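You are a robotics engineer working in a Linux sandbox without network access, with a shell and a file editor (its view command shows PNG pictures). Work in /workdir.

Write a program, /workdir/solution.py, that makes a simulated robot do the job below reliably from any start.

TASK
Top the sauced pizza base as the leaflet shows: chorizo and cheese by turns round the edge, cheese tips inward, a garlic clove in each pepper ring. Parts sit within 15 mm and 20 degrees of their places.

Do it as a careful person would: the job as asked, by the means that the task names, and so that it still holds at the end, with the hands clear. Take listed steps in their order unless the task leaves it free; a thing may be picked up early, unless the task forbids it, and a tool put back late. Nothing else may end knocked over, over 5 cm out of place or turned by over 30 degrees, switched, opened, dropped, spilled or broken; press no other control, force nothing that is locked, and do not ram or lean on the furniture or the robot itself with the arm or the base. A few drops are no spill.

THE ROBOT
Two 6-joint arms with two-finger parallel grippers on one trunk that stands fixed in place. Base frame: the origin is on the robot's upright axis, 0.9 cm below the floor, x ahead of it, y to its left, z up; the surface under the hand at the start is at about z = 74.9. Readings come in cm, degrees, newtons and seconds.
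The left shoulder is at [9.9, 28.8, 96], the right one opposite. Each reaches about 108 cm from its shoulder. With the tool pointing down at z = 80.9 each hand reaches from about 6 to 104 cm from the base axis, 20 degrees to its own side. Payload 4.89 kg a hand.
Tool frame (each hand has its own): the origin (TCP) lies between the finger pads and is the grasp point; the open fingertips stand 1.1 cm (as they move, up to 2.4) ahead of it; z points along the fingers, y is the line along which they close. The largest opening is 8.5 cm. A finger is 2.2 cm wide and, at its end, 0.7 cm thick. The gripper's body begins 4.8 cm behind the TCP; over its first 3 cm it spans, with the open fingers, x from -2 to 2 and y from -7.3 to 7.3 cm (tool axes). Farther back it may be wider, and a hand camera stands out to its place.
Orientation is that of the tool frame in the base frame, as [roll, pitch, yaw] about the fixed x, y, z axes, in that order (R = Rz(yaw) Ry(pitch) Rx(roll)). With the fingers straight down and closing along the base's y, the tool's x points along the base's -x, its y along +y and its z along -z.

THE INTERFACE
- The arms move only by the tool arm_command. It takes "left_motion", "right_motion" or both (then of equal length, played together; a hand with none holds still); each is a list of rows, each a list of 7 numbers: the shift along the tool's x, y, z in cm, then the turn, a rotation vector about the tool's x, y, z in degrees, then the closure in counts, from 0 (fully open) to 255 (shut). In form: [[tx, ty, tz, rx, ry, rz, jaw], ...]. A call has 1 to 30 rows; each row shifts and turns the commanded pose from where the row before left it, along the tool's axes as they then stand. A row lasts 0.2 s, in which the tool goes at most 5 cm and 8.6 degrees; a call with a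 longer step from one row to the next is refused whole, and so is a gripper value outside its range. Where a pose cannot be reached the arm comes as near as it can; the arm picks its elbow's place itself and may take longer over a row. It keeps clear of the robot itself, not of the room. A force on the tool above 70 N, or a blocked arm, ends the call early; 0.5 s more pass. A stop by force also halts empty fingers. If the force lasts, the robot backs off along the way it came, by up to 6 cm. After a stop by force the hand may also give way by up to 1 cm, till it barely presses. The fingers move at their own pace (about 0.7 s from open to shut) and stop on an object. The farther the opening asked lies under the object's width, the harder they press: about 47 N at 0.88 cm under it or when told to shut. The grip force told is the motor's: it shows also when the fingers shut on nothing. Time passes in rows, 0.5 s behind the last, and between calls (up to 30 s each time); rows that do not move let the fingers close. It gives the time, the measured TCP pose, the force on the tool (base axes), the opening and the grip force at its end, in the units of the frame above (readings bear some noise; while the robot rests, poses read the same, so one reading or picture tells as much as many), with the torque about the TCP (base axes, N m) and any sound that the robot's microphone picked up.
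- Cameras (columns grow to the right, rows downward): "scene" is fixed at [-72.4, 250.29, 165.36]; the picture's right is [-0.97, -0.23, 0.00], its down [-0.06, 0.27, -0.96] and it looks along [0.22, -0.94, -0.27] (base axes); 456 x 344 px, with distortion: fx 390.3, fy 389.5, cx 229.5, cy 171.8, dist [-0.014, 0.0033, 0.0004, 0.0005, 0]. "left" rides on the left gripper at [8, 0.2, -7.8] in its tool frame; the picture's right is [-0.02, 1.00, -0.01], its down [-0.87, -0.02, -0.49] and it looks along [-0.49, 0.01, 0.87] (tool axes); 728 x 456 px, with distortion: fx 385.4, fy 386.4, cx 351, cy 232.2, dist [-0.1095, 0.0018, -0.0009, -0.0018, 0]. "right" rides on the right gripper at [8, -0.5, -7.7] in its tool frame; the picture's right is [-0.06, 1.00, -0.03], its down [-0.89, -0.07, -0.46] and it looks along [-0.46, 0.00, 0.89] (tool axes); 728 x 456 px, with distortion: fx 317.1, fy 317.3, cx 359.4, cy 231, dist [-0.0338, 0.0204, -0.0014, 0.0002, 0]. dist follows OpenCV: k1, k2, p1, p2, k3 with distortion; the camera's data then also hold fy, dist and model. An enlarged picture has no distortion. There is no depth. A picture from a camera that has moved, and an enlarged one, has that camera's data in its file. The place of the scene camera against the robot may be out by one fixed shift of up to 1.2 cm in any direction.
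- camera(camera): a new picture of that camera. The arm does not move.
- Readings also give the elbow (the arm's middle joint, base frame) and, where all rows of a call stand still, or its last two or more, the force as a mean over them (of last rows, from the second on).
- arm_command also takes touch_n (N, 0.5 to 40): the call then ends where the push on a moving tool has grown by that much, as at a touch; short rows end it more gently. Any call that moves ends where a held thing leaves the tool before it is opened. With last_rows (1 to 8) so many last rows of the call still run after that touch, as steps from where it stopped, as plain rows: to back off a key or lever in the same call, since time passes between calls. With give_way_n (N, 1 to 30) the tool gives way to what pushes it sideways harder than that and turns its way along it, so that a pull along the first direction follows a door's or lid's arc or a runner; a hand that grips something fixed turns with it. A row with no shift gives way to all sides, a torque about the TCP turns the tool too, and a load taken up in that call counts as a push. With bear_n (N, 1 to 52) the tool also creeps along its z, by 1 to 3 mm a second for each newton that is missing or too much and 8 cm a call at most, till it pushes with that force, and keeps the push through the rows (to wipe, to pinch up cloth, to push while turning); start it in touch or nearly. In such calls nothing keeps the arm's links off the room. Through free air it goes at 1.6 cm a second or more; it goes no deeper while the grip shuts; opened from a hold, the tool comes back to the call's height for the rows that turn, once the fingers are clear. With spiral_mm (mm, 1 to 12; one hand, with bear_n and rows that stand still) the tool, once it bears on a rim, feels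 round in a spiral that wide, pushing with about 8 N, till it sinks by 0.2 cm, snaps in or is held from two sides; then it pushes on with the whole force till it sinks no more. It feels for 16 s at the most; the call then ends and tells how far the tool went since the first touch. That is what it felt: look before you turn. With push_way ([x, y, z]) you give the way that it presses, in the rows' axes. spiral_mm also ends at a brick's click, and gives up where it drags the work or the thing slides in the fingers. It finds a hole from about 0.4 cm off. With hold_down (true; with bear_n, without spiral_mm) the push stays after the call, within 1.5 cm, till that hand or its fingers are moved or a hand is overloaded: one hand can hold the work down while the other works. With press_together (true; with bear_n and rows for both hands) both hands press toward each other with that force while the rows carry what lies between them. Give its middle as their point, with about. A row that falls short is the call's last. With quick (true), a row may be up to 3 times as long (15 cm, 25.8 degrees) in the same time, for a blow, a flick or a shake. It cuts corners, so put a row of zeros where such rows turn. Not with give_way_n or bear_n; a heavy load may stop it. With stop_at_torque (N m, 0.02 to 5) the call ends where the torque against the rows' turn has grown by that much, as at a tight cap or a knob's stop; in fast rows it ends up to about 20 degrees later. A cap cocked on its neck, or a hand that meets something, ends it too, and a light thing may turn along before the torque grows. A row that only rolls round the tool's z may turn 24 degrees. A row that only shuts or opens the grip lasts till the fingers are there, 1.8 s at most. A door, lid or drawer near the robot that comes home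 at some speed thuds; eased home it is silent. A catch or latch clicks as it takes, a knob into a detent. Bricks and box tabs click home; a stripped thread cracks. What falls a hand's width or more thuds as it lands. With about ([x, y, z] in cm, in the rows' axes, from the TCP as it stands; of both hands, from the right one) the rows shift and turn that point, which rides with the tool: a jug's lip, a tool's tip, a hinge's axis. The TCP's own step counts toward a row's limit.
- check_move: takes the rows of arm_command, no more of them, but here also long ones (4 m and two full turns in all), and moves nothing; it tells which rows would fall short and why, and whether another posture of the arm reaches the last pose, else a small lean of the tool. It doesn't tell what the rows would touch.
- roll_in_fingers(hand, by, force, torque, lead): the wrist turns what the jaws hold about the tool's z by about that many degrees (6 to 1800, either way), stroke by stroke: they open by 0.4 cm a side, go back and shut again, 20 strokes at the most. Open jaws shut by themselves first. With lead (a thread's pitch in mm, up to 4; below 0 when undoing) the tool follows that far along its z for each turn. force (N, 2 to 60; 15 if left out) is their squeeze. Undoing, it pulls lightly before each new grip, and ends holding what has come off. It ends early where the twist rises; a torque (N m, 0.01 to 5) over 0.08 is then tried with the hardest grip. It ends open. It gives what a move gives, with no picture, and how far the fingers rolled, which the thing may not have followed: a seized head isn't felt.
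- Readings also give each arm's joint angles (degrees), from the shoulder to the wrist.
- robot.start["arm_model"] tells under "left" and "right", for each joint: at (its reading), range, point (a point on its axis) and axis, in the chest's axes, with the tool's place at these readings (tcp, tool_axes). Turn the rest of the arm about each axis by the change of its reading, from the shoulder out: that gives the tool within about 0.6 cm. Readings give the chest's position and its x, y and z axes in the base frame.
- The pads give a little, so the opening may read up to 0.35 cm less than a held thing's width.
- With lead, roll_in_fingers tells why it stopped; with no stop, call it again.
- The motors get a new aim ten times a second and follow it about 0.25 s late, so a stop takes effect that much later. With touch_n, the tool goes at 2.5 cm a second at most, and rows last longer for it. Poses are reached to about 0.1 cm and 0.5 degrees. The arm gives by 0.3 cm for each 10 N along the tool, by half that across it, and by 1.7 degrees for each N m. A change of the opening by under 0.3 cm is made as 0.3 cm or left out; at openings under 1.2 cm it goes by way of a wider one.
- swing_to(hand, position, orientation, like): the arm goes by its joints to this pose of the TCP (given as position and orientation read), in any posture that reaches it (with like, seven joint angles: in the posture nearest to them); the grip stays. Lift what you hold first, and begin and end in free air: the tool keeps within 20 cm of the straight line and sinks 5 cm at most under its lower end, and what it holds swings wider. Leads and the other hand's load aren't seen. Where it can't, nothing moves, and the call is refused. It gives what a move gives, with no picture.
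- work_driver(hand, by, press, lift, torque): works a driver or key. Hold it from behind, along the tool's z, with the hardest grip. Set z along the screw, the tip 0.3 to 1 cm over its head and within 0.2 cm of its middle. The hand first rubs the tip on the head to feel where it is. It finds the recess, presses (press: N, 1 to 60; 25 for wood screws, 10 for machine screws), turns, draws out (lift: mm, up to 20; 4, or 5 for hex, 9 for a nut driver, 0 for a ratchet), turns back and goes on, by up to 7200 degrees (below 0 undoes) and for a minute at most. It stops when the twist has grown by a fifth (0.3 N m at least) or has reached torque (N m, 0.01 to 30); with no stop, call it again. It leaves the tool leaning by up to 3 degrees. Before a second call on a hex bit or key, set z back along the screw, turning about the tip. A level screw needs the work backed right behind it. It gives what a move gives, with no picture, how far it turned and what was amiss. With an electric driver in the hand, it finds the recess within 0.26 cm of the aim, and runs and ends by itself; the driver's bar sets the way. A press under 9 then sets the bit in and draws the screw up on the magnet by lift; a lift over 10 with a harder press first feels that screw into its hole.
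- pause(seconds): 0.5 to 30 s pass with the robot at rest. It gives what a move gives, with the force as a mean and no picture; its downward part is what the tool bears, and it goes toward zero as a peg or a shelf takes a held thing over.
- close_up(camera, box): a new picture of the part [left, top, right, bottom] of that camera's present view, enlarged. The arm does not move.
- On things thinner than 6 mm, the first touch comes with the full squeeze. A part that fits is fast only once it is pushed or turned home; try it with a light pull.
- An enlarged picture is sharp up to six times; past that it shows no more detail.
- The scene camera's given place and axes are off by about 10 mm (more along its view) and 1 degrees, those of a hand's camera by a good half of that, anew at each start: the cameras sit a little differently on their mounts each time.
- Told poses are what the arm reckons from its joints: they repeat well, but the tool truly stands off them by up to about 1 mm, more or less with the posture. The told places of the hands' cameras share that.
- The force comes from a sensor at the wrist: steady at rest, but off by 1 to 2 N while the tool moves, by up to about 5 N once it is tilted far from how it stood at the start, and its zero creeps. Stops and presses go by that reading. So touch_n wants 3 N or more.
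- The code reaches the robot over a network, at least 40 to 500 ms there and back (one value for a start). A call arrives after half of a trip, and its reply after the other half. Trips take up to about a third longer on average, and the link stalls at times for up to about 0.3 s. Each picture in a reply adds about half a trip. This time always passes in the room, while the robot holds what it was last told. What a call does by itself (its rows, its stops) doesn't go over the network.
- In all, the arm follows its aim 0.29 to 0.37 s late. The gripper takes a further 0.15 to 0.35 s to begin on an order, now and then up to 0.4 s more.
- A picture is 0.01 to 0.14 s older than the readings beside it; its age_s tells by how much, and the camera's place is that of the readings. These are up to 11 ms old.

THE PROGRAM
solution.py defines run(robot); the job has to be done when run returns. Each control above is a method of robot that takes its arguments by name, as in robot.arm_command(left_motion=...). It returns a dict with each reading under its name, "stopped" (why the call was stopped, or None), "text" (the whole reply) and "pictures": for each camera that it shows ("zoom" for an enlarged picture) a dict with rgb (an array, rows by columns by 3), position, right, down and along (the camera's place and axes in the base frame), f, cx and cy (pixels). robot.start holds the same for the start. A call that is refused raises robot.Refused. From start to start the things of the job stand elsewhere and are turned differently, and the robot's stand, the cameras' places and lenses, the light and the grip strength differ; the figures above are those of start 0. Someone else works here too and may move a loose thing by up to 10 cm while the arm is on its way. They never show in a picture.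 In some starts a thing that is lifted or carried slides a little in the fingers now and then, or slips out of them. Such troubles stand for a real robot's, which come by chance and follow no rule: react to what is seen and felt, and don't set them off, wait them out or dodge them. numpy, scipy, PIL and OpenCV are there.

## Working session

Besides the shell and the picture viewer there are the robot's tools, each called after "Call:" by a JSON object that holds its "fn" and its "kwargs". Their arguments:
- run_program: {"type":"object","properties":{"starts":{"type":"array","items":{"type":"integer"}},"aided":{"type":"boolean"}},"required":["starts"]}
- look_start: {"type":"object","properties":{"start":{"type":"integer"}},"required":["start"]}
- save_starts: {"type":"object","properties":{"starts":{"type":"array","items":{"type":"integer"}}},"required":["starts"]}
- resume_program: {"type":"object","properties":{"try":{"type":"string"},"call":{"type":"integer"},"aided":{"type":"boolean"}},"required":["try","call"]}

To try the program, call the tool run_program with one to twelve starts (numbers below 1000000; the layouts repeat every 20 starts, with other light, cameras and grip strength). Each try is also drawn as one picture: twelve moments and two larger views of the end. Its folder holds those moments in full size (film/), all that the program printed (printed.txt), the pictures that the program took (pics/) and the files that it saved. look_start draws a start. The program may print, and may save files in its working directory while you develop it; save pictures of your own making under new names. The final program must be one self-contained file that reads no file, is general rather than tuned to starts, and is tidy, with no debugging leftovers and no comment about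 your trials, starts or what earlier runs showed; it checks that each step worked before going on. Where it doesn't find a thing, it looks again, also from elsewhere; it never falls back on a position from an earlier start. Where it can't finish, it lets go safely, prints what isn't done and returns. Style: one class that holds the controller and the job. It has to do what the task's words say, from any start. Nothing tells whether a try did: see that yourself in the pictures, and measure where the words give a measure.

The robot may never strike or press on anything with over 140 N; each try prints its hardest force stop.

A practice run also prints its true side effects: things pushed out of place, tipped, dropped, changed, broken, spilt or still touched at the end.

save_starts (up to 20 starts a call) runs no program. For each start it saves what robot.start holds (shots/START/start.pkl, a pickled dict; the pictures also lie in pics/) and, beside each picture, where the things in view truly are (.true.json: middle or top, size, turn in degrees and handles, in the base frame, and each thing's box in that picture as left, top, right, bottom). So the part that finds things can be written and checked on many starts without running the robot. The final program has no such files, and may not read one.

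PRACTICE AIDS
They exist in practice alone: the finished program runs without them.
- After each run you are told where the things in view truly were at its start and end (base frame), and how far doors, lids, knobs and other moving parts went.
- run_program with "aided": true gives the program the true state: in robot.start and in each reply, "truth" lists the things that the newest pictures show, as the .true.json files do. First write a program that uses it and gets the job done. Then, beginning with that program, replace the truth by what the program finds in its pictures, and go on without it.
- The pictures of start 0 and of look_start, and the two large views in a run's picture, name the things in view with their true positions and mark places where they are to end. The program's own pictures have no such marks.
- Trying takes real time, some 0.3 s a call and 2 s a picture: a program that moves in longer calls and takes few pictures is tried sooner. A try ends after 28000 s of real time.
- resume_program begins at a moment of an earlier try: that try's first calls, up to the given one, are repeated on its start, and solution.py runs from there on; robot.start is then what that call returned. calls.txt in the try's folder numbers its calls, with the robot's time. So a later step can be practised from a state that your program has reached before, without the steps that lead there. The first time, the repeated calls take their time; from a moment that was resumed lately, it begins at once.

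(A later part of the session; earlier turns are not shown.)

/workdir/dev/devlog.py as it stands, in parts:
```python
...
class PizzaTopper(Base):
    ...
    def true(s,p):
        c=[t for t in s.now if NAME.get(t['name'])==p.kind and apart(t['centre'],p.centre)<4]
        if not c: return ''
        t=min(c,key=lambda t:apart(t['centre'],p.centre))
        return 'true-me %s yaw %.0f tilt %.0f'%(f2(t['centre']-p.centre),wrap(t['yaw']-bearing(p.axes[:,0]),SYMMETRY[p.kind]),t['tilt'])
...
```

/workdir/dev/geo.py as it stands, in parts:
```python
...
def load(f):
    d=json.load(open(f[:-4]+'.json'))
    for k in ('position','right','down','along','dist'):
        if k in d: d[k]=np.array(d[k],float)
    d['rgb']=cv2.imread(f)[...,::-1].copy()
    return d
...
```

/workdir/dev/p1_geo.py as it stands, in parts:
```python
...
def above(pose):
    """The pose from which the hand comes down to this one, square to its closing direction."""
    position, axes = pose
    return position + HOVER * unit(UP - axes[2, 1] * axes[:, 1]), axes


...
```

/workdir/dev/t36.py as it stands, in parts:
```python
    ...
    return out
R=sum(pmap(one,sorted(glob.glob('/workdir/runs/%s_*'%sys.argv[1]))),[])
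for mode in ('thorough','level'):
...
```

Call:
{"fn": "run_program", "kwargs": {"starts": [200,201,202,203,204,205,206,207,208,209,210,211], "aided": false}}

```text
start 200: the program ran to its end; ended at 1061 s after 498 calls; force stops 0; side effects: none; picture: runs/037_start200/film.png
truly, at the start (base frame, cm): chorizo slice middle [61.8, 38.3, 76.6], turned 92.0 degrees; sheep cheese piece middle [54.8, -22.4, 76.1], turned -170.0 degrees; chorizo slice middle [60.8, 31.9, 76.6], turned -177.0 degrees; sheep cheese piece middle [50.3, -7.3, 75.4], turned 69.0 degrees; chorizo slice middle [46.6, 23.6, 75.3], turned 125.0 degrees; sheep cheese piece middle [54.2, -32.1, 76.4], turned 130.0 degrees; chorizo slice middle [77.8, 41.6, 75.3], turned -120.0 degrees; sheep cheese piece middle [60.0, -52.3, 75.4], turned -68.0 degrees; chorizo slice middle [54.5, 22.0, 76.6], turned -142.0 degrees; sheep cheese piece middle [60.6, -41.2, 76.6], turned 111.0 degrees; chorizo slice middle [84.2, 24.4, 76.6], turned 157.0 degrees; sheep cheese piece middle [43.9, -11.3, 75.4], turned -153.0 degrees; green pepper ring middle [78.7, -39.7, 76.6], turned -115.0 degrees; garlic clove middle [96.4, 34.3, 75.5], turned -80.0 degrees; yellow pepper ring middle [72.9, -29.9, 76.6], turned 134.0 degrees; garlic clove middle [91.9, -33.1, 75.5], turned 74.0 degrees
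truly, at the end (base frame, cm): chorizo slice middle [81.7, -2.3, 76.6], turned 95.0 degrees; sheep cheese piece middle [74.0, -15.0, 76.6], turned -77.0 degrees; chorizo slice middle [61.2, -7.5, 76.6], turned -164.0 degrees; sheep cheese piece middle [68.9, 5.0, 76.6], turned 104.0 degrees; chorizo slice middle [74.4, 5.3, 76.6], turned -170.0 degrees; sheep cheese piece middle [78.9, 2.2, 76.6], turned 44.0 degrees; chorizo slice middle [78.8, -12.6, 76.6], turned -179.0 degrees; sheep cheese piece middle [81.3, -7.8, 76.6], turned -16.0 degrees; chorizo slice middle [68.5, -15.2, 76.6], turned 124.0 degrees; sheep cheese piece middle [61.7, -2.1, 76.6], turned 164.0 degrees; chorizo slice middle [64.0, 2.8, 76.6], turned 115.0 degrees; sheep cheese piece middle [64.0, -12.1, 76.6], turned -136.0 degrees; green pepper ring middle [67.0, -6.0, 76.6], turned -73.0 degrees; garlic clove middle [72.6, -9.3, 76.8], turned -76.0 degrees; yellow pepper ring middle [70.4, -0.6, 76.6], turned -167.0 degrees; garlic clove middle [70.5, -0.6, 76.8], turned 104.0 degrees
The pizza is topped as the leaflet shows.

start 201: the program ran to its end; ended at 1096 s after 516 calls; force stops 0; side effects: none; picture: runs/037_start201/film.png
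truly, at the start (base frame, cm): chorizo slice middle [52.1, 5.8, 74.0], turned 141.0 degrees; sheep cheese piece middle [105.6, -32.6, 74.1], turned -18.0 degrees; chorizo slice middle [81.4, 15.3, 75.3], turned 60.0 degrees; sheep cheese piece middle [49.7, -14.8, 74.1], turned 144.0 degrees; chorizo slice middle [55.7, -7.8, 74.0], turned -99.0 degrees; sheep cheese piece middle [81.7, -54.1, 74.1], turned 22.0 degrees; chorizo slice middle [82.2, 32.6, 75.3], turned 149.0 degrees; sheep cheese piece middle [81.3, -26.5, 75.4], turned -175.0 degrees; chorizo slice middle [64.6, 24.3, 75.3], turned -137.0 degrees; sheep cheese piece middle [91.7, -26.0, 75.4], turned -136.0 degrees; chorizo slice middle [50.7, 25.3, 74.0], turned -3.0 degrees; sheep cheese piece middle [86.9, -44.9, 75.4], turned 131.0 degrees; green pepper ring middle [81.3, 41.4, 74.1], turned -44.0 degrees; garlic clove middle [91.6, 37.4, 74.3], turned 92.0 degrees; yellow pepper ring middle [83.6, 21.4, 75.4], turned 130.0 degrees; garlic clove middle [89.1, -19.6, 74.2], turned 175.0 degrees
truly, at the end (base frame, cm): chorizo slice middle [76.7, 5.7, 75.2], turned 85.0 degrees; sheep cheese piece middle [81.9, 4.4, 75.3], turned 67.0 degrees; chorizo slice middle [69.6, -10.8, 75.2], turned 108.0 degrees; sheep cheese piece middle [72.0, 3.4, 75.3], turned 127.0 degrees; chorizo slice middle [79.2, -14.9, 75.2], turned -154.0 degrees; sheep cheese piece middle [74.0, -13.9, 75.3], turned -113.0 degrees; chorizo slice middle [68.5, -0.5, 75.2], turned 116.0 degrees; sheep cheese piece middle [84.1, -12.6, 75.3], turned -53.0 degrees; chorizo slice middle [87.4, -8.6, 75.2], turned -159.0 degrees; sheep cheese piece middle [87.9, -3.4, 75.3], turned 7.0 degrees; chorizo slice middle [86.1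, 1.6, 75.2], turned 35.0 degrees; sheep cheese piece middle [68.1, -5.8, 75.3], turned -173.0 degrees; green pepper ring middle [82.0, -6.3, 75.3], turned -114.0 degrees; garlic clove middle [73.9, -2.9, 75.4], turned 158.0 degrees; yellow pepper ring middle [76.2, -8.7, 75.3], turned 68.0 degrees; garlic clove middle [76.3, -8.7, 75.4], turned -112.0 degrees
The pizza is topped as the leaflet shows.

start 202: the program ran to its end; ended at 1169 s after 489 calls; force stops 0; side effects: none; picture: runs/037_start202/film.png
truly, at the start (base frame, cm): chorizo slice middle [78.0, 16.3, 74.9], turned -120.0 degrees; sheep cheese piece middle [71.1, -50.4, 75.0], turned 26.0 degrees; chorizo slice middle [56.5, 10.1, 74.9], turned 66.0 degrees; sheep cheese piece middle [40.8, -20.3, 73.8], turned -66.0 degrees; chorizo slice middle [43.9, 2.1, 73.8], turned -12.0 degrees; sheep cheese piece middle [61.0, -28.0, 75.0], turned 171.0 degrees; chorizo slice middle [82.1, 20.7, 73.8], turned 174.0 degrees; chorizo slice middle [78.5, 36.2, 73.8], turned 111.0 degrees; sheep cheese piece middle [43.5, -31.6, 73.8], turned 4.0 degrees; chorizo slice middle [62.0, 15.1, 74.9], turned -104.0 degrees; sheep cheese piece middle [64.5, -55.5, 73.8], turned -100.0 degrees; yellow pepper ring middle [67.2, -31.9, 75.0], turned -51.0 degrees; garlic clove middle [91.9, 23.3, 74.0], turned -54.0 degrees; green pepper ring middle [64.1, -42.3, 75.0], turned -171.0 degrees; garlic clove middle [85.4, -35.0, 74.0], turned -116.0 degrees; yellow pepper ring middle [67.1, 27.6, 75.0], turned -89.0 degrees
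truly, at the end (base frame, cm): chorizo slice middle [67.4, -18.5, 75.0], turned 173.0 degrees; sheep cheese piece middle [73.8, -5.8, 75.0], turned 17.0 degrees; chorizo slice middle [57.3, -16.2, 75.0], turned 130.0 degrees; sheep cheese piece middle [54.8, -11.5, 75.0], turned -163.0 degrees; chorizo slice middle [61.4, 1.3, 75.0], turned -54.0 degrees; sheep cheese piece middle [71.7, -15.4, 75.0], turned -43.0 degrees; chorizo slice middle [74.3, -11.0, 75.0], turned 150.0 degrees; sheep cheese piece middle [57.0, -1.9, 75.0], turned 137.0 degrees; chorizo slice middle [54.4, -6.4, 75.0], turned 104.0 degrees; sheep cheese piece middle [66.5, 1.0, 75.0], turned 78.0 degrees; chorizo slice middle [71.4, -1.3, 75.0], turned -48.0 degrees; sheep cheese piece middle [62.1, -18.4, 75.0], turned -102.0 degrees; yellow pepper ring middle [60.0, -7.7, 75.0], turned -15.0 degrees; garlic clove middle [60.1, -7.7, 75.2], turned 169.0 degrees; green pepper ring middle [65.3, -4.4, 75.0], turned -105.0 degrees; garlic clove middle [65.3, -4.4, 75.2], turned 77.0 degrees
The pizza is topped as the leaflet shows.

start 203: the program ran to its end; ended at 1053 s after 506 calls; force stops 0; side effects: none; picture: runs/037_start203/film.png
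truly, at the start (base frame, cm): chorizo slice middle [53.9, 35.3, 75.2], turned 8.0 degrees; sheep cheese piece middle [70.7, -37.6, 75.2], turned 167.0 degrees; chorizo slice middle [61.9, 34.3, 75.2], turned -17.0 degrees; sheep cheese piece middle [49.5, -52.9, 74.1], turned -19.0 degrees; chorizo slice middle [81.5, 12.2, 74.1], turned 2.0 degrees; sheep cheese piece middle [58.2, -55.9, 74.1], turned 86.0 degrees; chorizo slice middle [39.9, -1.5, 74.1], turned -106.0 degrees; sheep cheese piece middle [48.1, -10.5, 74.1], turned -10.0 degrees; chorizo slice middle [54.3, 29.8, 75.2], turned -103.0 degrees; sheep cheese piece middle [82.0, -22.8, 74.1], turned 161.0 degrees; chorizo slice middle [46.2, 23.0, 74.1], turned -153.0 degrees; sheep cheese piece middle [62.1, -45.4, 75.2], turned 13.0 degrees; green pepper ring middle [74.4, -29.4, 75.2], turned 57.0 degrees; garlic clove middle [76.9, 26.1, 75.4], turned -95.0 degrees; yellow pepper ring middle [66.8, 22.4, 75.2], turned -150.0 degrees; garlic clove middle [78.7, -32.9, 75.4], turned -11.0 degrees
truly, at the end (base frame, cm): chorizo slice middle [72.8, 2.3, 75.3], turned 47.0 degrees; sheep cheese piece middle [58.7, -0.4, 75.3], turned 145.0 degrees; chorizo slice middle [71.4, -15.2, 75.3], turned -89.0 degrees; sheep cheese piece middle [66.2, -15.9, 75.3], turned -94.0 degrees; chorizo slice middle [77.2, -6.8, 75.3], turned 11.0 degrees; sheep cheese piece middle [58.0, -10.3, 75.3], turned -155.0 degrees; chorizo slice middle [61.2, -14.5, 75.3], turned 167.0 degrees; sheep cheese piece middle [75.2, -11.7, 75.3], turned -35.0 degrees; chorizo slice middle [62.6, 3.2, 75.3], turned -120.0 degrees; sheep cheese piece middle [67.8, 3.9, 75.3], turned 85.0 degrees; chorizo slice middle [56.8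, -5.2, 75.3], turned -151.0 degrees; sheep cheese piece middle [76.0, -1.7, 75.3], turned 26.0 degrees; green pepper ring middle [62.6, -5.7, 75.3], turned 87.0 degrees; garlic clove middle [71.5, -6.3, 75.5], turned -4.0 degrees; yellow pepper ring middle [66.7, -10.3, 75.3], turned 175.0 degrees; garlic clove middle [67.4, -1.7, 75.5], turned 85.0 degrees
The pizza is topped as the leaflet shows.

start 204: the program ran to its end; ended at 1001 s after 466 calls; force stops 0; side effects: none; picture: runs/037_start204/film.png
truly, at the start (base frame, cm): chorizo slice middle [58.6, 46.3, 75.7], turned -13.0 degrees; sheep cheese piece middle [59.0, -32.2, 74.6], turned 62.0 degrees; chorizo slice middle [50.5, 37.5, 74.6], turned -131.0 degrees; sheep cheese piece middle [53.2, 3.5, 74.6], turned 120.0 degrees; chorizo slice middle [36.7, 39.5, 74.6], turned 32.0 degrees; sheep cheese piece middle [71.4, -9.7, 75.8], turned -89.0 degrees; chorizo slice middle [94.2, 53.5, 74.6], turned 30.0 degrees; sheep cheese piece middle [52.3, -13.5, 74.6], turned -46.0 degrees; chorizo slice middle [46.3, 43.7, 74.6], turned 54.0 degrees; sheep cheese piece middle [81.0, -0.2, 75.8], turned -48.0 degrees; chorizo slice middle [45.7, 19.1, 74.6], turned -124.0 degrees; sheep cheese piece middle [87.0, -12.6, 75.8], turned -54.0 degrees; green pepper ring middle [77.7, -6.1, 75.8], turned -167.0 degrees; garlic clove middle [82.6, 45.2, 75.9], turned 11.0 degrees; yellow pepper ring middle [72.8, 40.2, 75.8], turned -131.0 degrees; garlic clove middle [84.9, -8.8, 75.9], turned -151.0 degrees
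truly, at the end (base frame, cm): chorizo slice middle [68.3, 27.3, 75.8], turned -108.0 degrees; sheep cheese piece middle [64.1, 24.4, 75.8], turned 135.0 degrees; chorizo slice middle [78.2, 24.7, 75.8], turned -93.0 degrees; sheep cheese piece middle [68.5, 8.0, 75.8], turned -104.0 degrees; chorizo slice middle [64.0, 10.4, 75.8], turned 61.0 degrees; sheep cheese piece middle [78.0, 10.7, 75.8], turned -44.0 degrees; chorizo slice middle [80.7, 15.0, 75.8], turned 69.0 degrees; sheep cheese piece middle [73.4, 27.1, 75.8], turned 76.0 degrees; chorizo slice middle [61.3, 20.1, 75.8], turned 17.0 degrees; sheep cheese piece middle [80.4, 20.2, 75.8], turned 16.0 degrees; chorizo slice middle [73.6, 7.8, 75.8], turned 170.0 degrees; sheep cheese piece middle [61.6, 14.9, 75.8], turned -165.0 degrees; green pepper ring middle [75.2, 16.4, 75.8], turned 165.0 degrees; garlic clove middle [75.4, 16.2, 76.0], turned -14.0 degrees; yellow pepper ring middle [72.1, 21.7, 75.8], turned -103.0 degrees; garlic clove middle [70.0, 13.2, 76.0], turned -103.0 degrees
The pizza is topped as the leaflet shows.

start 205: the program ran to its end; ended at 1103 s after 478 calls; force stops 0; side effects: none; picture: runs/037_start205/film.png
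truly, at the start (base frame, cm): chorizo slice middle [47.8, 28.4, 73.8], turned 146.0 degrees; sheep cheese piece middle [50.3, -20.9, 73.8], turned 111.0 degrees; chorizo slice middle [85.8, 40.9, 74.6], turned -114.0 degrees; sheep cheese piece middle [80.1, -47.2, 73.8], turned 32.0 degrees; chorizo slice middle [49.3, -5.0, 73.8], turned -12.0 degrees; sheep cheese piece middle [66.5, -20.7, 74.9], turned -30.0 degrees; chorizo slice middle [69.4, 48.3, 73.8], turned 87.0 degrees; sheep cheese piece middle [81.1, -40.6, 74.9], turned -127.0 degrees; chorizo slice middle [57.1, 24.2, 74.9], turned -128.0 degrees; sheep cheese piece middle [70.4, -49.7, 73.8], turned -102.0 degrees; chorizo slice middle [65.9, 34.4, 74.9], turned 46.0 degrees; green pepper ring middle [76.5, 33.4, 74.9], turned 1.0 degrees; garlic clove middle [82.7, 24.4, 75.1], turned -52.0 degrees; yellow pepper ring middle [77.5, 24.4, 74.9], turned 6.0 degrees; garlic clove middle [94.1, -28.9, 74.0], turned 168.0 degrees; green pepper ring middle [78.9, -18.2, 74.9], turned 108.0 degrees
truly, at the end (base frame, cm): chorizo slice middle [59.8, -1.6, 75.0], turned 162.0 degrees; sheep cheese piece middle [77.9, 7.3, 75.1], turned 42.0 degrees; chorizo slice middle [80.5, 2.6, 75.0], turned -157.0 degrees; sheep cheese piece middle [72.1, -9.8, 75.1], turned -78.0 degrees; chorizo slice middle [62.9, 8.5, 75.0], turned -25.0 degrees; sheep cheese piece middle [79.9, -2.8, 75.1], turned -18.0 degrees; chorizo slice middle [77.4, -7.5, 75.0], turned 27.0 degrees; sheep cheese piece middle [62.3, -6.6, 75.1], turned -138.0 degrees; chorizo slice middle [73.4, 10.6, 75.0], turned -52.0 degrees; sheep cheese piece middle [67.9, 10.5, 75.1], turned 102.0 degrees; chorizo slice middle [66.7,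 -9.8, 75.0], turned -69.0 degrees; sheep cheese piece middle [60.1, 3.7, 75.1], turned 162.0 degrees; green pepper ring middle [74.6, 1.4, 75.1], turned -80.0 degrees; garlic clove middle [74.7, 1.4, 75.2], turned 13.0 degrees; yellow pepper ring middle [70.9, -4.0, 75.1], turned 11.0 degrees; garlic clove middle [70.9, -4.0, 75.2], turned -77.0 degrees
The pizza is topped as the leaflet shows.

start 206: the program ran to its end; ended at 1291 s after 557 calls; force stops 0; side effects: none; picture: runs/037_start206/film.png
truly, at the start (base frame, cm): chorizo slice middle [64.7, 19.9, 75.8], turned 152.0 degrees; sheep cheese piece middle [78.1, -45.8, 75.8], turned 60.0 degrees; chorizo slice middle [47.0, 8.0, 74.6], turned 149.0 degrees; sheep cheese piece middle [74.9, -29.7, 75.8], turned -37.0 degrees; chorizo slice middle [69.7, 45.6, 74.6], turned -71.0 degrees; sheep cheese piece middle [73.8, -42.3, 75.8], turned 147.0 degrees; chorizo slice middle [72.9, 21.8, 75.8], turned 52.0 degrees; sheep cheese piece middle [107.5, -33.5, 74.6], turned 124.0 degrees; chorizo slice middle [62.5, 12.0, 74.6], turned 79.0 degrees; sheep cheese piece middle [73.0, -52.4, 74.6], turned -39.0 degrees; chorizo slice middle [101.6, 21.4, 74.6], turned -18.0 degrees; yellow pepper ring middle [82.3, 25.9, 75.8], turned 76.0 degrees; green pepper ring middle [87.8, -41.1, 75.8], turned 119.0 degrees; garlic clove middle [97.6, -35.4, 74.7], turned 77.0 degrees; yellow pepper ring middle [76.8, 32.9, 75.8], turned 120.0 degrees; garlic clove middle [92.1, 16.7, 76.0], turned 66.0 degrees
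truly, at the end (base frame, cm): chorizo slice middle [71.6, -12.5, 75.8], turned -140.0 degrees; sheep cheese piece middle [70.2, 2.1, 75.8], turned 143.0 degrees; chorizo slice middle [84.4, 4.0, 75.8], turned -131.0 degrees; sheep cheese piece middle [86.1, -10.3, 75.8], turned -38.0 degrees; chorizo slice middle [67.7, -2.9, 75.8], turned -93.0 degrees; sheep cheese piece middle [68.9, -8.1, 75.8], turned -158.0 degrees; chorizo slice middle [74.1, 5.5, 75.8], turned -8.0 degrees; sheep cheese piece middle [79.4, 5.9, 75.8], turned 82.0 degrees; chorizo slice middle [82.0, -13.8, 75.8], turned 19.0 degrees; sheep cheese piece middle [76.6, -14.1, 75.8], turned -98.0 degrees; chorizo slice middle [88.3, -5.5, 75.8], turned -18.0 degrees; sheep cheese piece middle [87.3, -0.1, 75.8], turned 22.0 degrees; yellow pepper ring middle [73.7, -3.6, 75.8], turned -15.0 degrees; garlic clove middle [78.9, 0.1, 76.0], turned 83.0 degrees; green pepper ring middle [78.7, 0.2, 75.8], turned 169.0 degrees; garlic clove middle [73.9, -3.7, 76.0], turned 175.0 degrees
The pizza is topped as the leaflet shows.

start 207: the program ran to its end; ended at 1116 s after 507 calls; force stops 0; side effects: none; picture: runs/037_start207/film.png
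truly, at the start (base frame, cm): sheep cheese piece middle [61.5, -26.5, 75.4], turned 152.0 degrees; chorizo slice middle [87.3, 37.2, 74.1], turned 41.0 degrees; sheep cheese piece middle [48.3, -35.5, 75.4], turned -167.0 degrees; chorizo slice middle [64.5, 20.8, 75.3], turned -80.0 degrees; sheep cheese piece middle [76.9, -40.6, 74.7], turned -103.0 degrees; chorizo slice middle [54.1, 18.9, 75.3], turned 38.0 degrees; sheep cheese piece middle [49.3, -41.6, 75.4], turned -78.0 degrees; yellow pepper ring middle [65.2, 30.1, 75.4], turned -167.0 degrees; garlic clove middle [88.4, 26.0, 74.3], turned 36.0 degrees; green pepper ring middle [61.1, 45.9, 74.2], turned 86.0 degrees; garlic clove middle [71.6, -32.9, 75.5], turned -90.0 degrees; yellow pepper ring middle [69.4, -48.1, 75.4], turned -112.0 degrees; garlic clove middle [73.0, 28.1, 75.5], turned 82.0 degrees; green pepper ring middle [64.0, -35.2, 75.4], turned -132.0 degrees; garlic clove middle [88.6, -29.0, 74.3], turned -144.0 degrees; maple topping board middle [59.9, 31.1, 74.3], turned -79.0 degrees
truly, at the end (base frame, cm): chorizo slice middle [54.7, -8.1, 75.3], turned 83.0 degrees; sheep cheese piece middle [70.1, 3.9, 75.4], turned 53.0 degrees; chorizo slice middle [72.2, -10.0, 75.3], turned -3.0 degrees; sheep cheese piece middle [58.1, -11.8, 75.4], turned -127.0 degrees; chorizo slice middle [55.8, 2.1, 75.3], turned -113.0 degrees; sheep cheese piece middle [60.3, 5.1, 75.4], turned 113.0 degrees; chorizo slice middle [65.2, 6.2, 75.3], turned -44.0 degrees; sheep cheese piece middle [73.8, -5.2, 75.4], turned -7.0 degrees; chorizo slice middle [62.9, -14.0, 75.3], turned -93.0 degrees; sheep cheese piece middle [54.3, -2.7, 75.4], turned 173.0 degrees; chorizo slice middle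 [73.5, 0.1, 75.3], turned 175.0 degrees; sheep cheese piece middle [68.0, -13.1, 75.4], turned -67.0 degrees; yellow pepper ring middle [68.1, -2.3, 75.4], turned -158.0 degrees; garlic clove middle [65.7, -7.9, 75.5], turned -67.0 degrees; green pepper ring middle [62.4, 0.0, 75.4], turned 114.0 degrees; garlic clove middle [68.0, -2.3, 75.5], turned 22.0 degrees
The pizza is topped as the leaflet shows.

start 208: the program ran to its end; ended at 999 s after 478 calls; force stops 0; side effects: none; picture: runs/037_start208/film.png
truly, at the start (base frame, cm): chorizo slice middle [49.8, 21.6, 74.8], turned -152.0 degrees; sheep cheese piece middle [72.7, -17.8, 74.8], turned 107.0 degrees; chorizo slice middle [73.9, 21.6, 76.0], turned 57.0 degrees; sheep cheese piece middle [69.1, -33.3, 76.0], turned -144.0 degrees; chorizo slice middle [57.8, 48.8, 74.8], turned 116.0 degrees; sheep cheese piece middle [102.0, -29.6, 74.8], turned 43.0 degrees; sheep cheese piece middle [50.0, -10.3, 74.8], turned 100.0 degrees; chorizo slice middle [66.3, 32.7, 76.0], turned -19.0 degrees; sheep cheese piece middle [57.9, -41.4, 76.0], turned 103.0 degrees; chorizo slice middle [55.6, 31.6, 74.8], turned 36.0 degrees; sheep cheese piece middle [43.1, -18.8, 74.8], turned -145.0 degrees; yellow pepper ring middle [73.5, -29.1, 76.0], turned 32.0 degrees; garlic clove middle [104.4, 32.9, 74.9], turned 55.0 degrees; green pepper ring middle [76.1, 47.6, 74.8], turned 174.0 degrees; garlic clove middle [81.9, -26.3, 76.1], turned 160.0 degrees; yellow pepper ring middle [73.3, -40.6, 76.0], turned 143.0 degrees
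truly, at the end (base frame, cm): chorizo slice middle [80.3, 6.0, 76.0], turned -125.0 degrees; sheep cheese piece middle [64.5, -5.0, 76.0], turned -128.0 degrees; chorizo slice middle [63.0, 8.9, 76.0], turned 17.0 degrees; sheep cheese piece middle [74.2, -6.8, 76.0], turned -69.0 degrees; chorizo slice middle [61.4, -1.0, 76.0], turned 118.0 degrees; sheep cheese piece middle [76.9, 10.0, 76.0], turned 51.0 degrees; chorizo slice middle [72.5, 12.5, 76.0], turned 11.0 degrees; sheep cheese piece middle [61.1, 4.1, 76.0], turned 171.0 degrees; chorizo slice middle [78.6, -3.9, 76.0], turned -59.0 degrees; sheep cheese piece middle [67.3, 11.6, 76.0], turned 111.0 degrees; chorizo slice middle [69.2, -7.4, 76.0], turned -72.0 degrees; sheep cheese piece middle [80.5, 0.8, 76.0], turned -9.0 degrees; yellow pepper ring middle [74.1, -0.3, 76.0], turned 48.0 degrees; garlic clove middle [74.0, -0.3, 76.1], turned -38.0 degrees; green pepper ring middle [73.6, 5.8, 76.0], turned 141.0 degrees; garlic clove middle [67.9, -0.8, 76.1], turned -128.0 degrees
The pizza is topped as the leaflet shows.

start 209: the program ran to its end; ended at 975 s after 477 calls; force stops 0; side effects: none; picture: runs/037_start209/film.png
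truly, at the start (base frame, cm): chorizo slice middle [75.3, 47.3, 73.8], turned -66.0 degrees; sheep cheese piece middle [85.9, -50.8, 73.9], turned 27.0 degrees; chorizo slice middle [83.5, 30.7, 75.1], turned 132.0 degrees; sheep cheese piece middle [61.4, -25.3, 75.1], turned -16.0 degrees; chorizo slice middle [106.7, 18.3, 73.8], turned -137.0 degrees; chorizo slice middle [50.0, 19.1, 73.8], turned 124.0 degrees; sheep cheese piece middle [62.4, -46.7, 75.1], turned -57.0 degrees; chorizo slice middle [49.5, 31.1, 73.8], turned -41.0 degrees; sheep cheese piece middle [52.0, -29.8, 75.1], turned 157.0 degrees; chorizo slice middle [63.9, 15.6, 73.8], turned 62.0 degrees; sheep cheese piece middle [86.3, -25.3, 73.9], turned 17.0 degrees; yellow pepper ring middle [84.2, 15.0, 75.1], turned 19.0 degrees; garlic clove middle [92.2, 22.3, 75.3], turned 38.0 degrees; green pepper ring middle [81.6, 23.2, 75.1], turned -42.0 degrees; garlic clove middle [78.1, -33.7, 75.3], turned 81.0 degrees; yellow pepper ring middle [70.0, -34.7, 75.1], turned -38.0 degrees
truly, at the end (base frame, cm): chorizo slice middle [85.2, -2.4, 75.1], turned -99.0 degrees; sheep cheese piece middle [73.9, 7.5, 75.1], turned 92.0 degrees; chorizo slice middle [68.7, 6.2, 75.1], turned 77.0 degrees; sheep cheese piece middle [83.7, -7.7, 75.1], turned -28.0 degrees; chorizo slice middle [80.1, -12.0, 75.1], turned -147.0 degrees; sheep cheese piece middle [74.8, -13.2, 75.1], turned -87.0 degrees; chorizo slice middle [63.7, -3.3, 75.1], turned 144.0 degrees; sheep cheese piece middle [65.6, -8.5, 75.1], turned -148.0 degrees; chorizo slice middle [79.3, 6.5, 75.1], turned 0.0 degrees; sheep cheese piece middle [65.2, 1.9, 75.1], turned 152.0 degrees; chorizo slice middle [69.5, -12.5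, 75.1], turned -107.0 degrees; sheep cheese piece middle [83.2, 2.7, 75.1], turned 32.0 degrees; yellow pepper ring middle [79.0, -2.7, 75.1], turned -2.0 degrees; garlic clove middle [74.7, -7.5, 75.3], turned -85.0 degrees; green pepper ring middle [74.6, -7.5, 75.1], turned -88.0 degrees; garlic clove middle [74.2, 1.6, 75.3], turned 95.0 degrees
The pizza is topped as the leaflet shows.

start 210: the program ran to its end; ended at 1088 s after 504 calls; force stops 0; side effects: none; picture: runs/037_start210/film.png
truly, at the start (base frame, cm): chorizo slice middle [76.6, 23.1, 76.3], turned -164.0 degrees; sheep cheese piece middle [55.4, -14.2, 75.3], turned -107.0 degrees; chorizo slice middle [53.2, 24.1, 75.2], turned -178.0 degrees; sheep cheese piece middle [48.7, -25.5, 75.3], turned -128.0 degrees; chorizo slice middle [70.2, 36.8, 75.2], turned -59.0 degrees; sheep cheese piece middle [94.2, -47.0, 75.3], turned 93.0 degrees; chorizo slice middle [70.8, 12.4, 76.3], turned -129.0 degrees; sheep cheese piece middle [67.1, -52.0, 75.8], turned 175.0 degrees; chorizo slice middle [101.1, 20.6, 75.2], turned -139.0 degrees; sheep cheese piece middle [55.5, -42.7, 75.3], turned -19.0 degrees; chorizo slice middle [77.4, 33.9, 75.2], turned 86.0 degrees; sheep cheese piece middle [77.1, -31.1, 76.4], turned -39.0 degrees; yellow pepper ring middle [77.8, -38.6, 76.4], turned 68.0 degrees; garlic clove middle [95.0, 20.7, 75.4], turned 108.0 degrees; green pepper ring middle [85.6, 32.6, 75.3], turned 46.0 degrees; garlic clove middle [95.4, -39.0, 75.4], turned -80.0 degrees
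truly, at the end (base frame, cm): chorizo slice middle [85.5, -5.5, 76.5], turned -141.0 degrees; sheep cheese piece middle [71.5, -20.1, 76.5], turned -118.0 degrees; chorizo slice middle [67.4, -16.8, 76.5], turned -138.0 degrees; sheep cheese piece middle [66.1, -11.6, 76.5], turned -178.0 degrees; chorizo slice middle [76.1, -0.5, 76.5], turned -155.0 degrees; sheep cheese piece middle [71.0, -2.4, 76.5], turned 122.0 degrees; chorizo slice middle [85.6, -16.0, 76.5], turned 170.0 degrees; sheep cheese piece middle [81.1, -1.9, 76.5], turned 62.0 degrees; chorizo slice middle [67.0, -6.1, 76.5], turned -144.0 degrees; sheep cheese piece middle [86.6, -10.9, 76.5], turned 2.0 degrees; chorizo slice middle [76.8, -21.6, 76.5], turned -30.0 degrees; sheep cheese piece middle [81.8, -19.8, 76.5], turned -58.0 degrees; yellow pepper ring middle [72.4, -8.9, 76.5], turned 64.0 degrees; garlic clove middle [72.6, -8.9, 76.7], turned 153.0 degrees; green pepper ring middle [74.3, -15.0, 76.5], turned -26.0 degrees; garlic clove middle [80.4, -13.1, 76.7], turned -26.0 degrees
The pizza is topped as the leaflet shows.

start 211: the program ran to its end; ended at 1047 s after 501 calls; force stops 0; side effects: none; picture: runs/037_start211/film.png
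truly, at the start (base frame, cm): chorizo slice middle [42.6, 26.5, 73.7], turned 53.0 degrees; sheep cheese piece middle [55.7, -49.9, 73.8], turned 38.0 degrees; chorizo slice middle [61.8, 24.3, 75.0], turned -87.0 degrees; sheep cheese piece middle [71.5, -28.6, 75.0], turned -101.0 degrees; chorizo slice middle [65.1, 41.5, 73.7], turned -139.0 degrees; sheep cheese piece middle [47.0, -37.7, 75.0], turned 150.0 degrees; chorizo slice middle [86.5, 28.8, 75.0], turned 49.0 degrees; sheep cheese piece middle [60.7, -35.7, 75.0], turned 38.0 degrees; chorizo slice middle [68.0, 11.6, 74.4], turned -121.0 degrees; sheep cheese piece middle [51.5, -14.5, 73.8], turned 64.0 degrees; chorizo slice middle [60.2, 19.5, 75.0], turned -158.0 degrees; green pepper ring middle [80.9, 30.2, 75.0], turned 28.0 degrees; yellow pepper ring middle [65.5, -30.1, 75.0], turned -91.0 degrees; garlic clove middle [69.7, -40.3, 75.2], turned 137.0 degrees; green pepper ring middle [77.0, 10.6, 75.0], turned 66.0 degrees; yellow pepper ring middle [64.8, -40.9, 75.0], turned -48.0 degrees
truly, at the end (base frame, cm): chorizo slice middle [72.6, 1.6, 75.0], turned -39.0 degrees; sheep cheese piece middle [77.1, -0.9, 75.0], turned 48.0 degrees; chorizo slice middle [60.9, -11.3, 75.0], turned -109.0 degrees; sheep cheese piece middle [64.0, -15.4, 75.0], turned -132.0 degrees; chorizo slice middle [63.1, -1.5, 75.0], turned 150.0 degrees; sheep cheese piece middle [61.0, -6.1, 75.0], turned 168.0 degrees; chorizo slice middle [80.1, -5.2, 75.0], turned 73.0 degrees; sheep cheese piece middle [80.2, -10.2, 75.0], turned -12.0 degrees; chorizo slice middle [78.1, -15.0, 75.0], turned -68.0 degrees; sheep cheese piece middle [73.6, -17.5, 75.0], turned -72.0 degrees; chorizo slice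 middle [68.5, -18.2, 75.0], turned 113.0 degrees; sheep cheese piece middle [67.5, 1.3, 75.0], turned 109.0 degrees; green pepper ring middle [66.5, -9.5, 75.0], turned 17.0 degrees; garlic clove middle [69.3, -3.9, 75.1], turned 107.0 degrees; yellow pepper ring middle [69.3, -4.0, 75.0], turned 15.0 degrees; garlic clove middle [66.6, -9.5, 75.1], turned -161.0 degrees
The pizza is topped as the leaflet shows.
```

```bash
cd /workdir; cp solution.py dev/final_037.py; ls runs/037_start200 runs/037_start200/film; ls runs/037_start200/pics | tail -8; cat runs/037_start200/printed.txt | head; sed -n 1,200p dev/devlog.py | grep -n "TRUE" 
```

```text
runs/037_start200:
calls.txt
film
film.png
pics
printed.txt
solution.py

runs/037_start200/film:
00_0s.png
01_38s.png
02_70s.png
03_129s.png
04_181s.png
05_258s.png
06_331s.png
07_466s.png
08_576s.png
09_793s.png
10_932s.png
11_1061s.png
538_right.json
538_right.png
544_zoom.json
544_zoom.png
546_zoom.json
546_zoom.png
548_zoom.json
548_zoom.png
The pizza is topped as the leaflet shows.
102:                print('TRUE worst',f2(np.max(worst,axis=0)))
```

View /workdir/runs/037_start200/film.png

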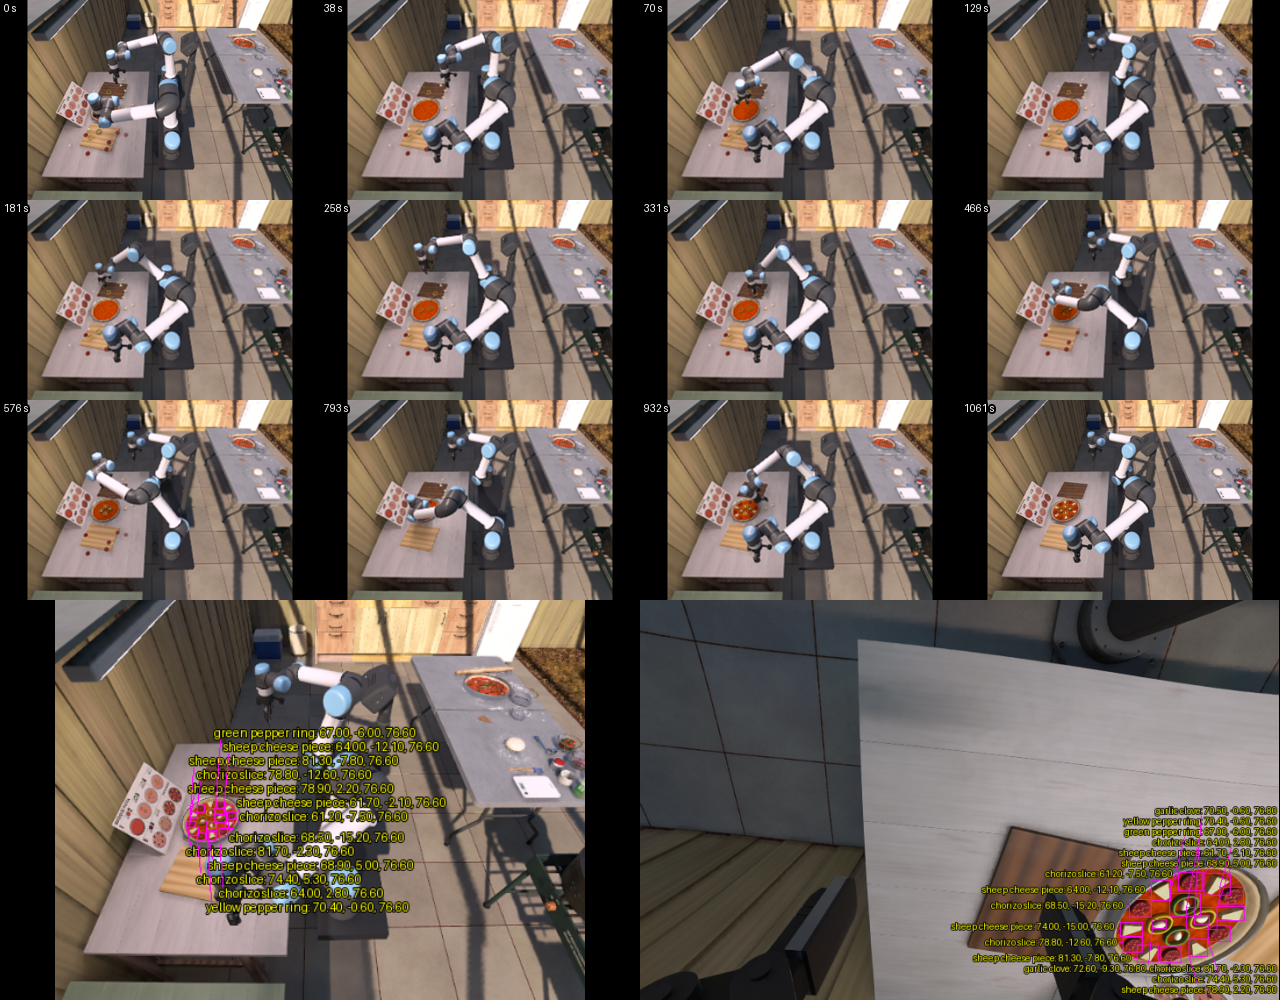

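```bash
cd /workdir; sed -n 80,110p dev/devlog.py; ls runs/037_start200/pics | grep zoom.png | head -6; ls shots | head -50; ls shots/0 shots/0/pics; python3 - <<'E'
import json,glob
for f in sorted(glob.glob('/workdir/shots/3/pics/*.true.json')):
    d=json.load(open(f)); print(f, len(d), type(d))
    for t in (d if isinstance(d,list) else d.get('things',[])):
        if 'pizza' in t['name'] or 'pan' in t['name'] or 'base' in t['name']: print(t)
E
```

```text
    def take_stock(s,views):
        super().take_stock(views); s.say('STOCK',' '.join('%s(%.0f,%.0f)%.2f'%(p.kind[:3],*p.centre[:2],p.score) for p in s.loose))
    def search(s): s.event('search'); super().search()
    def inspect(s):
        s.say('INSPECT'); super().inspect()
    def locate_pizza(s):
        c=s.pizza.centre; v=super().locate_pizza(); s.say('PIZZA',f2(s.pizza.centre),s.pizza.yaw,'k %.3f table %.2f'%(s.pizza.scale,s.table))
        if apart(c,s.pizza.centre)>.4: s.event('panmoved')
        return v
    def work(s):
        try:
            super().work()
            s.tag='final'; s.final=s.locate_pizza()
            k=s.pizza.scale; g=level_grid((-16,-16,16,16),0,14)[::-1,::-1].transpose(1,0,2)*k@turn(UP*s.pizza.yaw).T+s.pizza.centre+UP*.8
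            cv2.imwrite('top.png',sample(s.final[0],g)[0][...,::-1].astype(np.uint8))
            if s.now:
                worst=[]
                for pl in s.places:
                    yaw=s.pizza.yaw+pl.angle; c=s.pizza.centre+k*pl.radius*heading(yaw)
                    m=[t for t in s.now if NAME.get(t['name'])==pl.kind and apart(t['centre'],c)<3]
                    if not m: m=[t for t in s.T if NAME.get(t['name'])==pl.kind and apart(t['centre'],c)<3][-1:]
                    worst.append((apart(m[0]['centre'],c),abs(wrap(m[0]['yaw']-yaw,SYMMETRY[pl.kind]))*(pl.kind!='chorizo'),m[0]['tilt']) if m else (9,0,0))
                print('TRUE worst',f2(np.max(worst,axis=0)))
        except Exception: s.say(traceback.format_exc()); raise
        finally:
            pickle.dump(dict(T=s.T,log=s.log,fits=s.fits,**{n:getattr(s,n) for n in ('camera_error','grey','table','pizza','leaflet','boards','loose','places','order','drawn_crust')}),open('data.pkl','wb'))
            print('grip %.1f force %.1f real %.0fs'%(s.maxgrip,s.maxf,time.time()-s.t0),' '.join(s.ev[:30]))
085_zoom.png
087_zoom.png
089_zoom.png
091_zoom.png
094_zoom.png
096_zoom.png
0
1
10
11
12
13
14
15
16
17
18
19
2
3
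4
5
5001
5021
5041
5061
5081
5101
5121
5141
5161
5181
5201
5221
5241
5261
5281
5301
6
7
8
9
shots/0:
pics
start.pkl

shots/0/pics:
000_left.json
000_left.png
000_left.true.json
000_right.json
000_right.png
000_right.true.json
000_scene.json
000_scene.png
000_scene.true.json
/workdir/shots/3/pics/000_left.true.json 2 <class 'dict'>
/workdir/shots/3/pics/000_right.true.json 2 <class 'dict'>
/workdir/shots/3/pics/000_scene.true.json 2 <class 'dict'>
```

Call:
{"fn": "save_starts", "kwargs": {"starts": [200,201,202,203,204,205,206,207,208,209,210,211]}}

```text
shots/200: start.pkl, pics/000_scene.true.json, pics/000_right.true.json, pics/000_left.true.json
shots/201: start.pkl, pics/000_scene.true.json, pics/000_right.true.json, pics/000_left.true.json
shots/202: start.pkl, pics/000_scene.true.json, pics/000_right.true.json, pics/000_left.true.json
shots/203: start.pkl, pics/000_scene.true.json, pics/000_right.true.json, pics/000_left.true.json
shots/204: start.pkl, pics/000_scene.true.json, pics/000_right.true.json, pics/000_left.true.json
shots/205: start.pkl, pics/000_scene.true.json, pics/000_right.true.json, pics/000_left.true.json
shots/206: start.pkl, pics/000_scene.true.json, pics/000_right.true.json, pics/000_left.true.json
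shots/207: start.pkl, pics/000_scene.true.json, pics/000_right.true.json, pics/000_left.true.json
shots/208: start.pkl, pics/000_scene.true.json, pics/000_right.true.json, pics/000_left.true.json
shots/209: start.pkl, pics/000_scene.true.json, pics/000_right.true.json, pics/000_left.true.json
shots/210: start.pkl, pics/000_scene.true.json, pics/000_right.true.json, pics/000_left.true.json
shots/211: start.pkl, pics/000_scene.true.json, pics/000_right.true.json, pics/000_left.true.json
```

```bash
cd /workdir; cat > dev/ends.py <<'E'
import sys,glob,json,cv2,numpy as np
run=sys.argv[1]
rows=[]
for d in sorted(glob.glob('/workdir/runs/%s_*'%run)):
    z=sorted(glob.glob(d+'/pics/*_zoom.png'),key=lambda f:int(f.split('/')[-1].split('_')[0]))
    a=cv2.imread(z[0]); 
    # last picture of the whole pizza: high camera
    last=[f for f in z if json.load(open(f[:-4]+'.json')).get('position',[0,0,0])[2]>112][-1]
    b=cv2.imread(last)
    a=cv2.resize(a,(int(a.shape[1]*300/a.shape[0]),300),interpolation=cv2.INTER_AREA)
    h,w=b.shape[:2]; b=cv2.resize(b[:,(w-h)//2-20:(w+h)//2+20],(326,300),interpolation=cv2.INTER_AREA)
    im=np.hstack([cv2.resize(a,(479,300)),b]); cv2.putText(im,d.split('start')[-1],(5,22),0,.8,(0,255,255),2); rows.append(im)
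while len(rows)%6: rows.append(np.zeros_like(rows[0]))
for n in range(0,len(rows),6):
    cv2.imwrite('/workdir/dev/ends%d.png'%(n//6),np.vstack([np.hstack(rows[i:i+2]) for i in range(n,n+6,2)]))
E
cat runs/037_start200/pics/548_zoom.json; python3 dev/ends.py 037; python3 -c "
import json; d=json.load(open('/workdir/shots/3/pics/000_scene.true.json')); print({k:(v if not isinstance(v,list) else [t['name'] for t in v]) for k,v in d.items()})" | cut -c1-1200
```

```text
{"position": [64.44, -13.99, 117.27], "right": [-0.1455, 0.9631, 0.2266], "down": [0.9577, 0.0795, 0.2766], "along": [0.2483, 0.2573, -0.9339], "f": 552.7, "cx": 385.2, "cy": 266.2, "age_s": 0.029}{'time_s': 0.0, 'things': ['chorizo slice', 'sheep cheese piece', 'chorizo slice', 'sheep cheese piece', 'chorizo slice', 'sheep cheese piece', 'sheep cheese piece', 'chorizo slice', 'sheep cheese piece', 'chorizo slice', 'sheep cheese piece', 'green pepper ring', 'garlic clove', 'yellow pepper ring', 'garlic clove', 'green pepper ring']}
```

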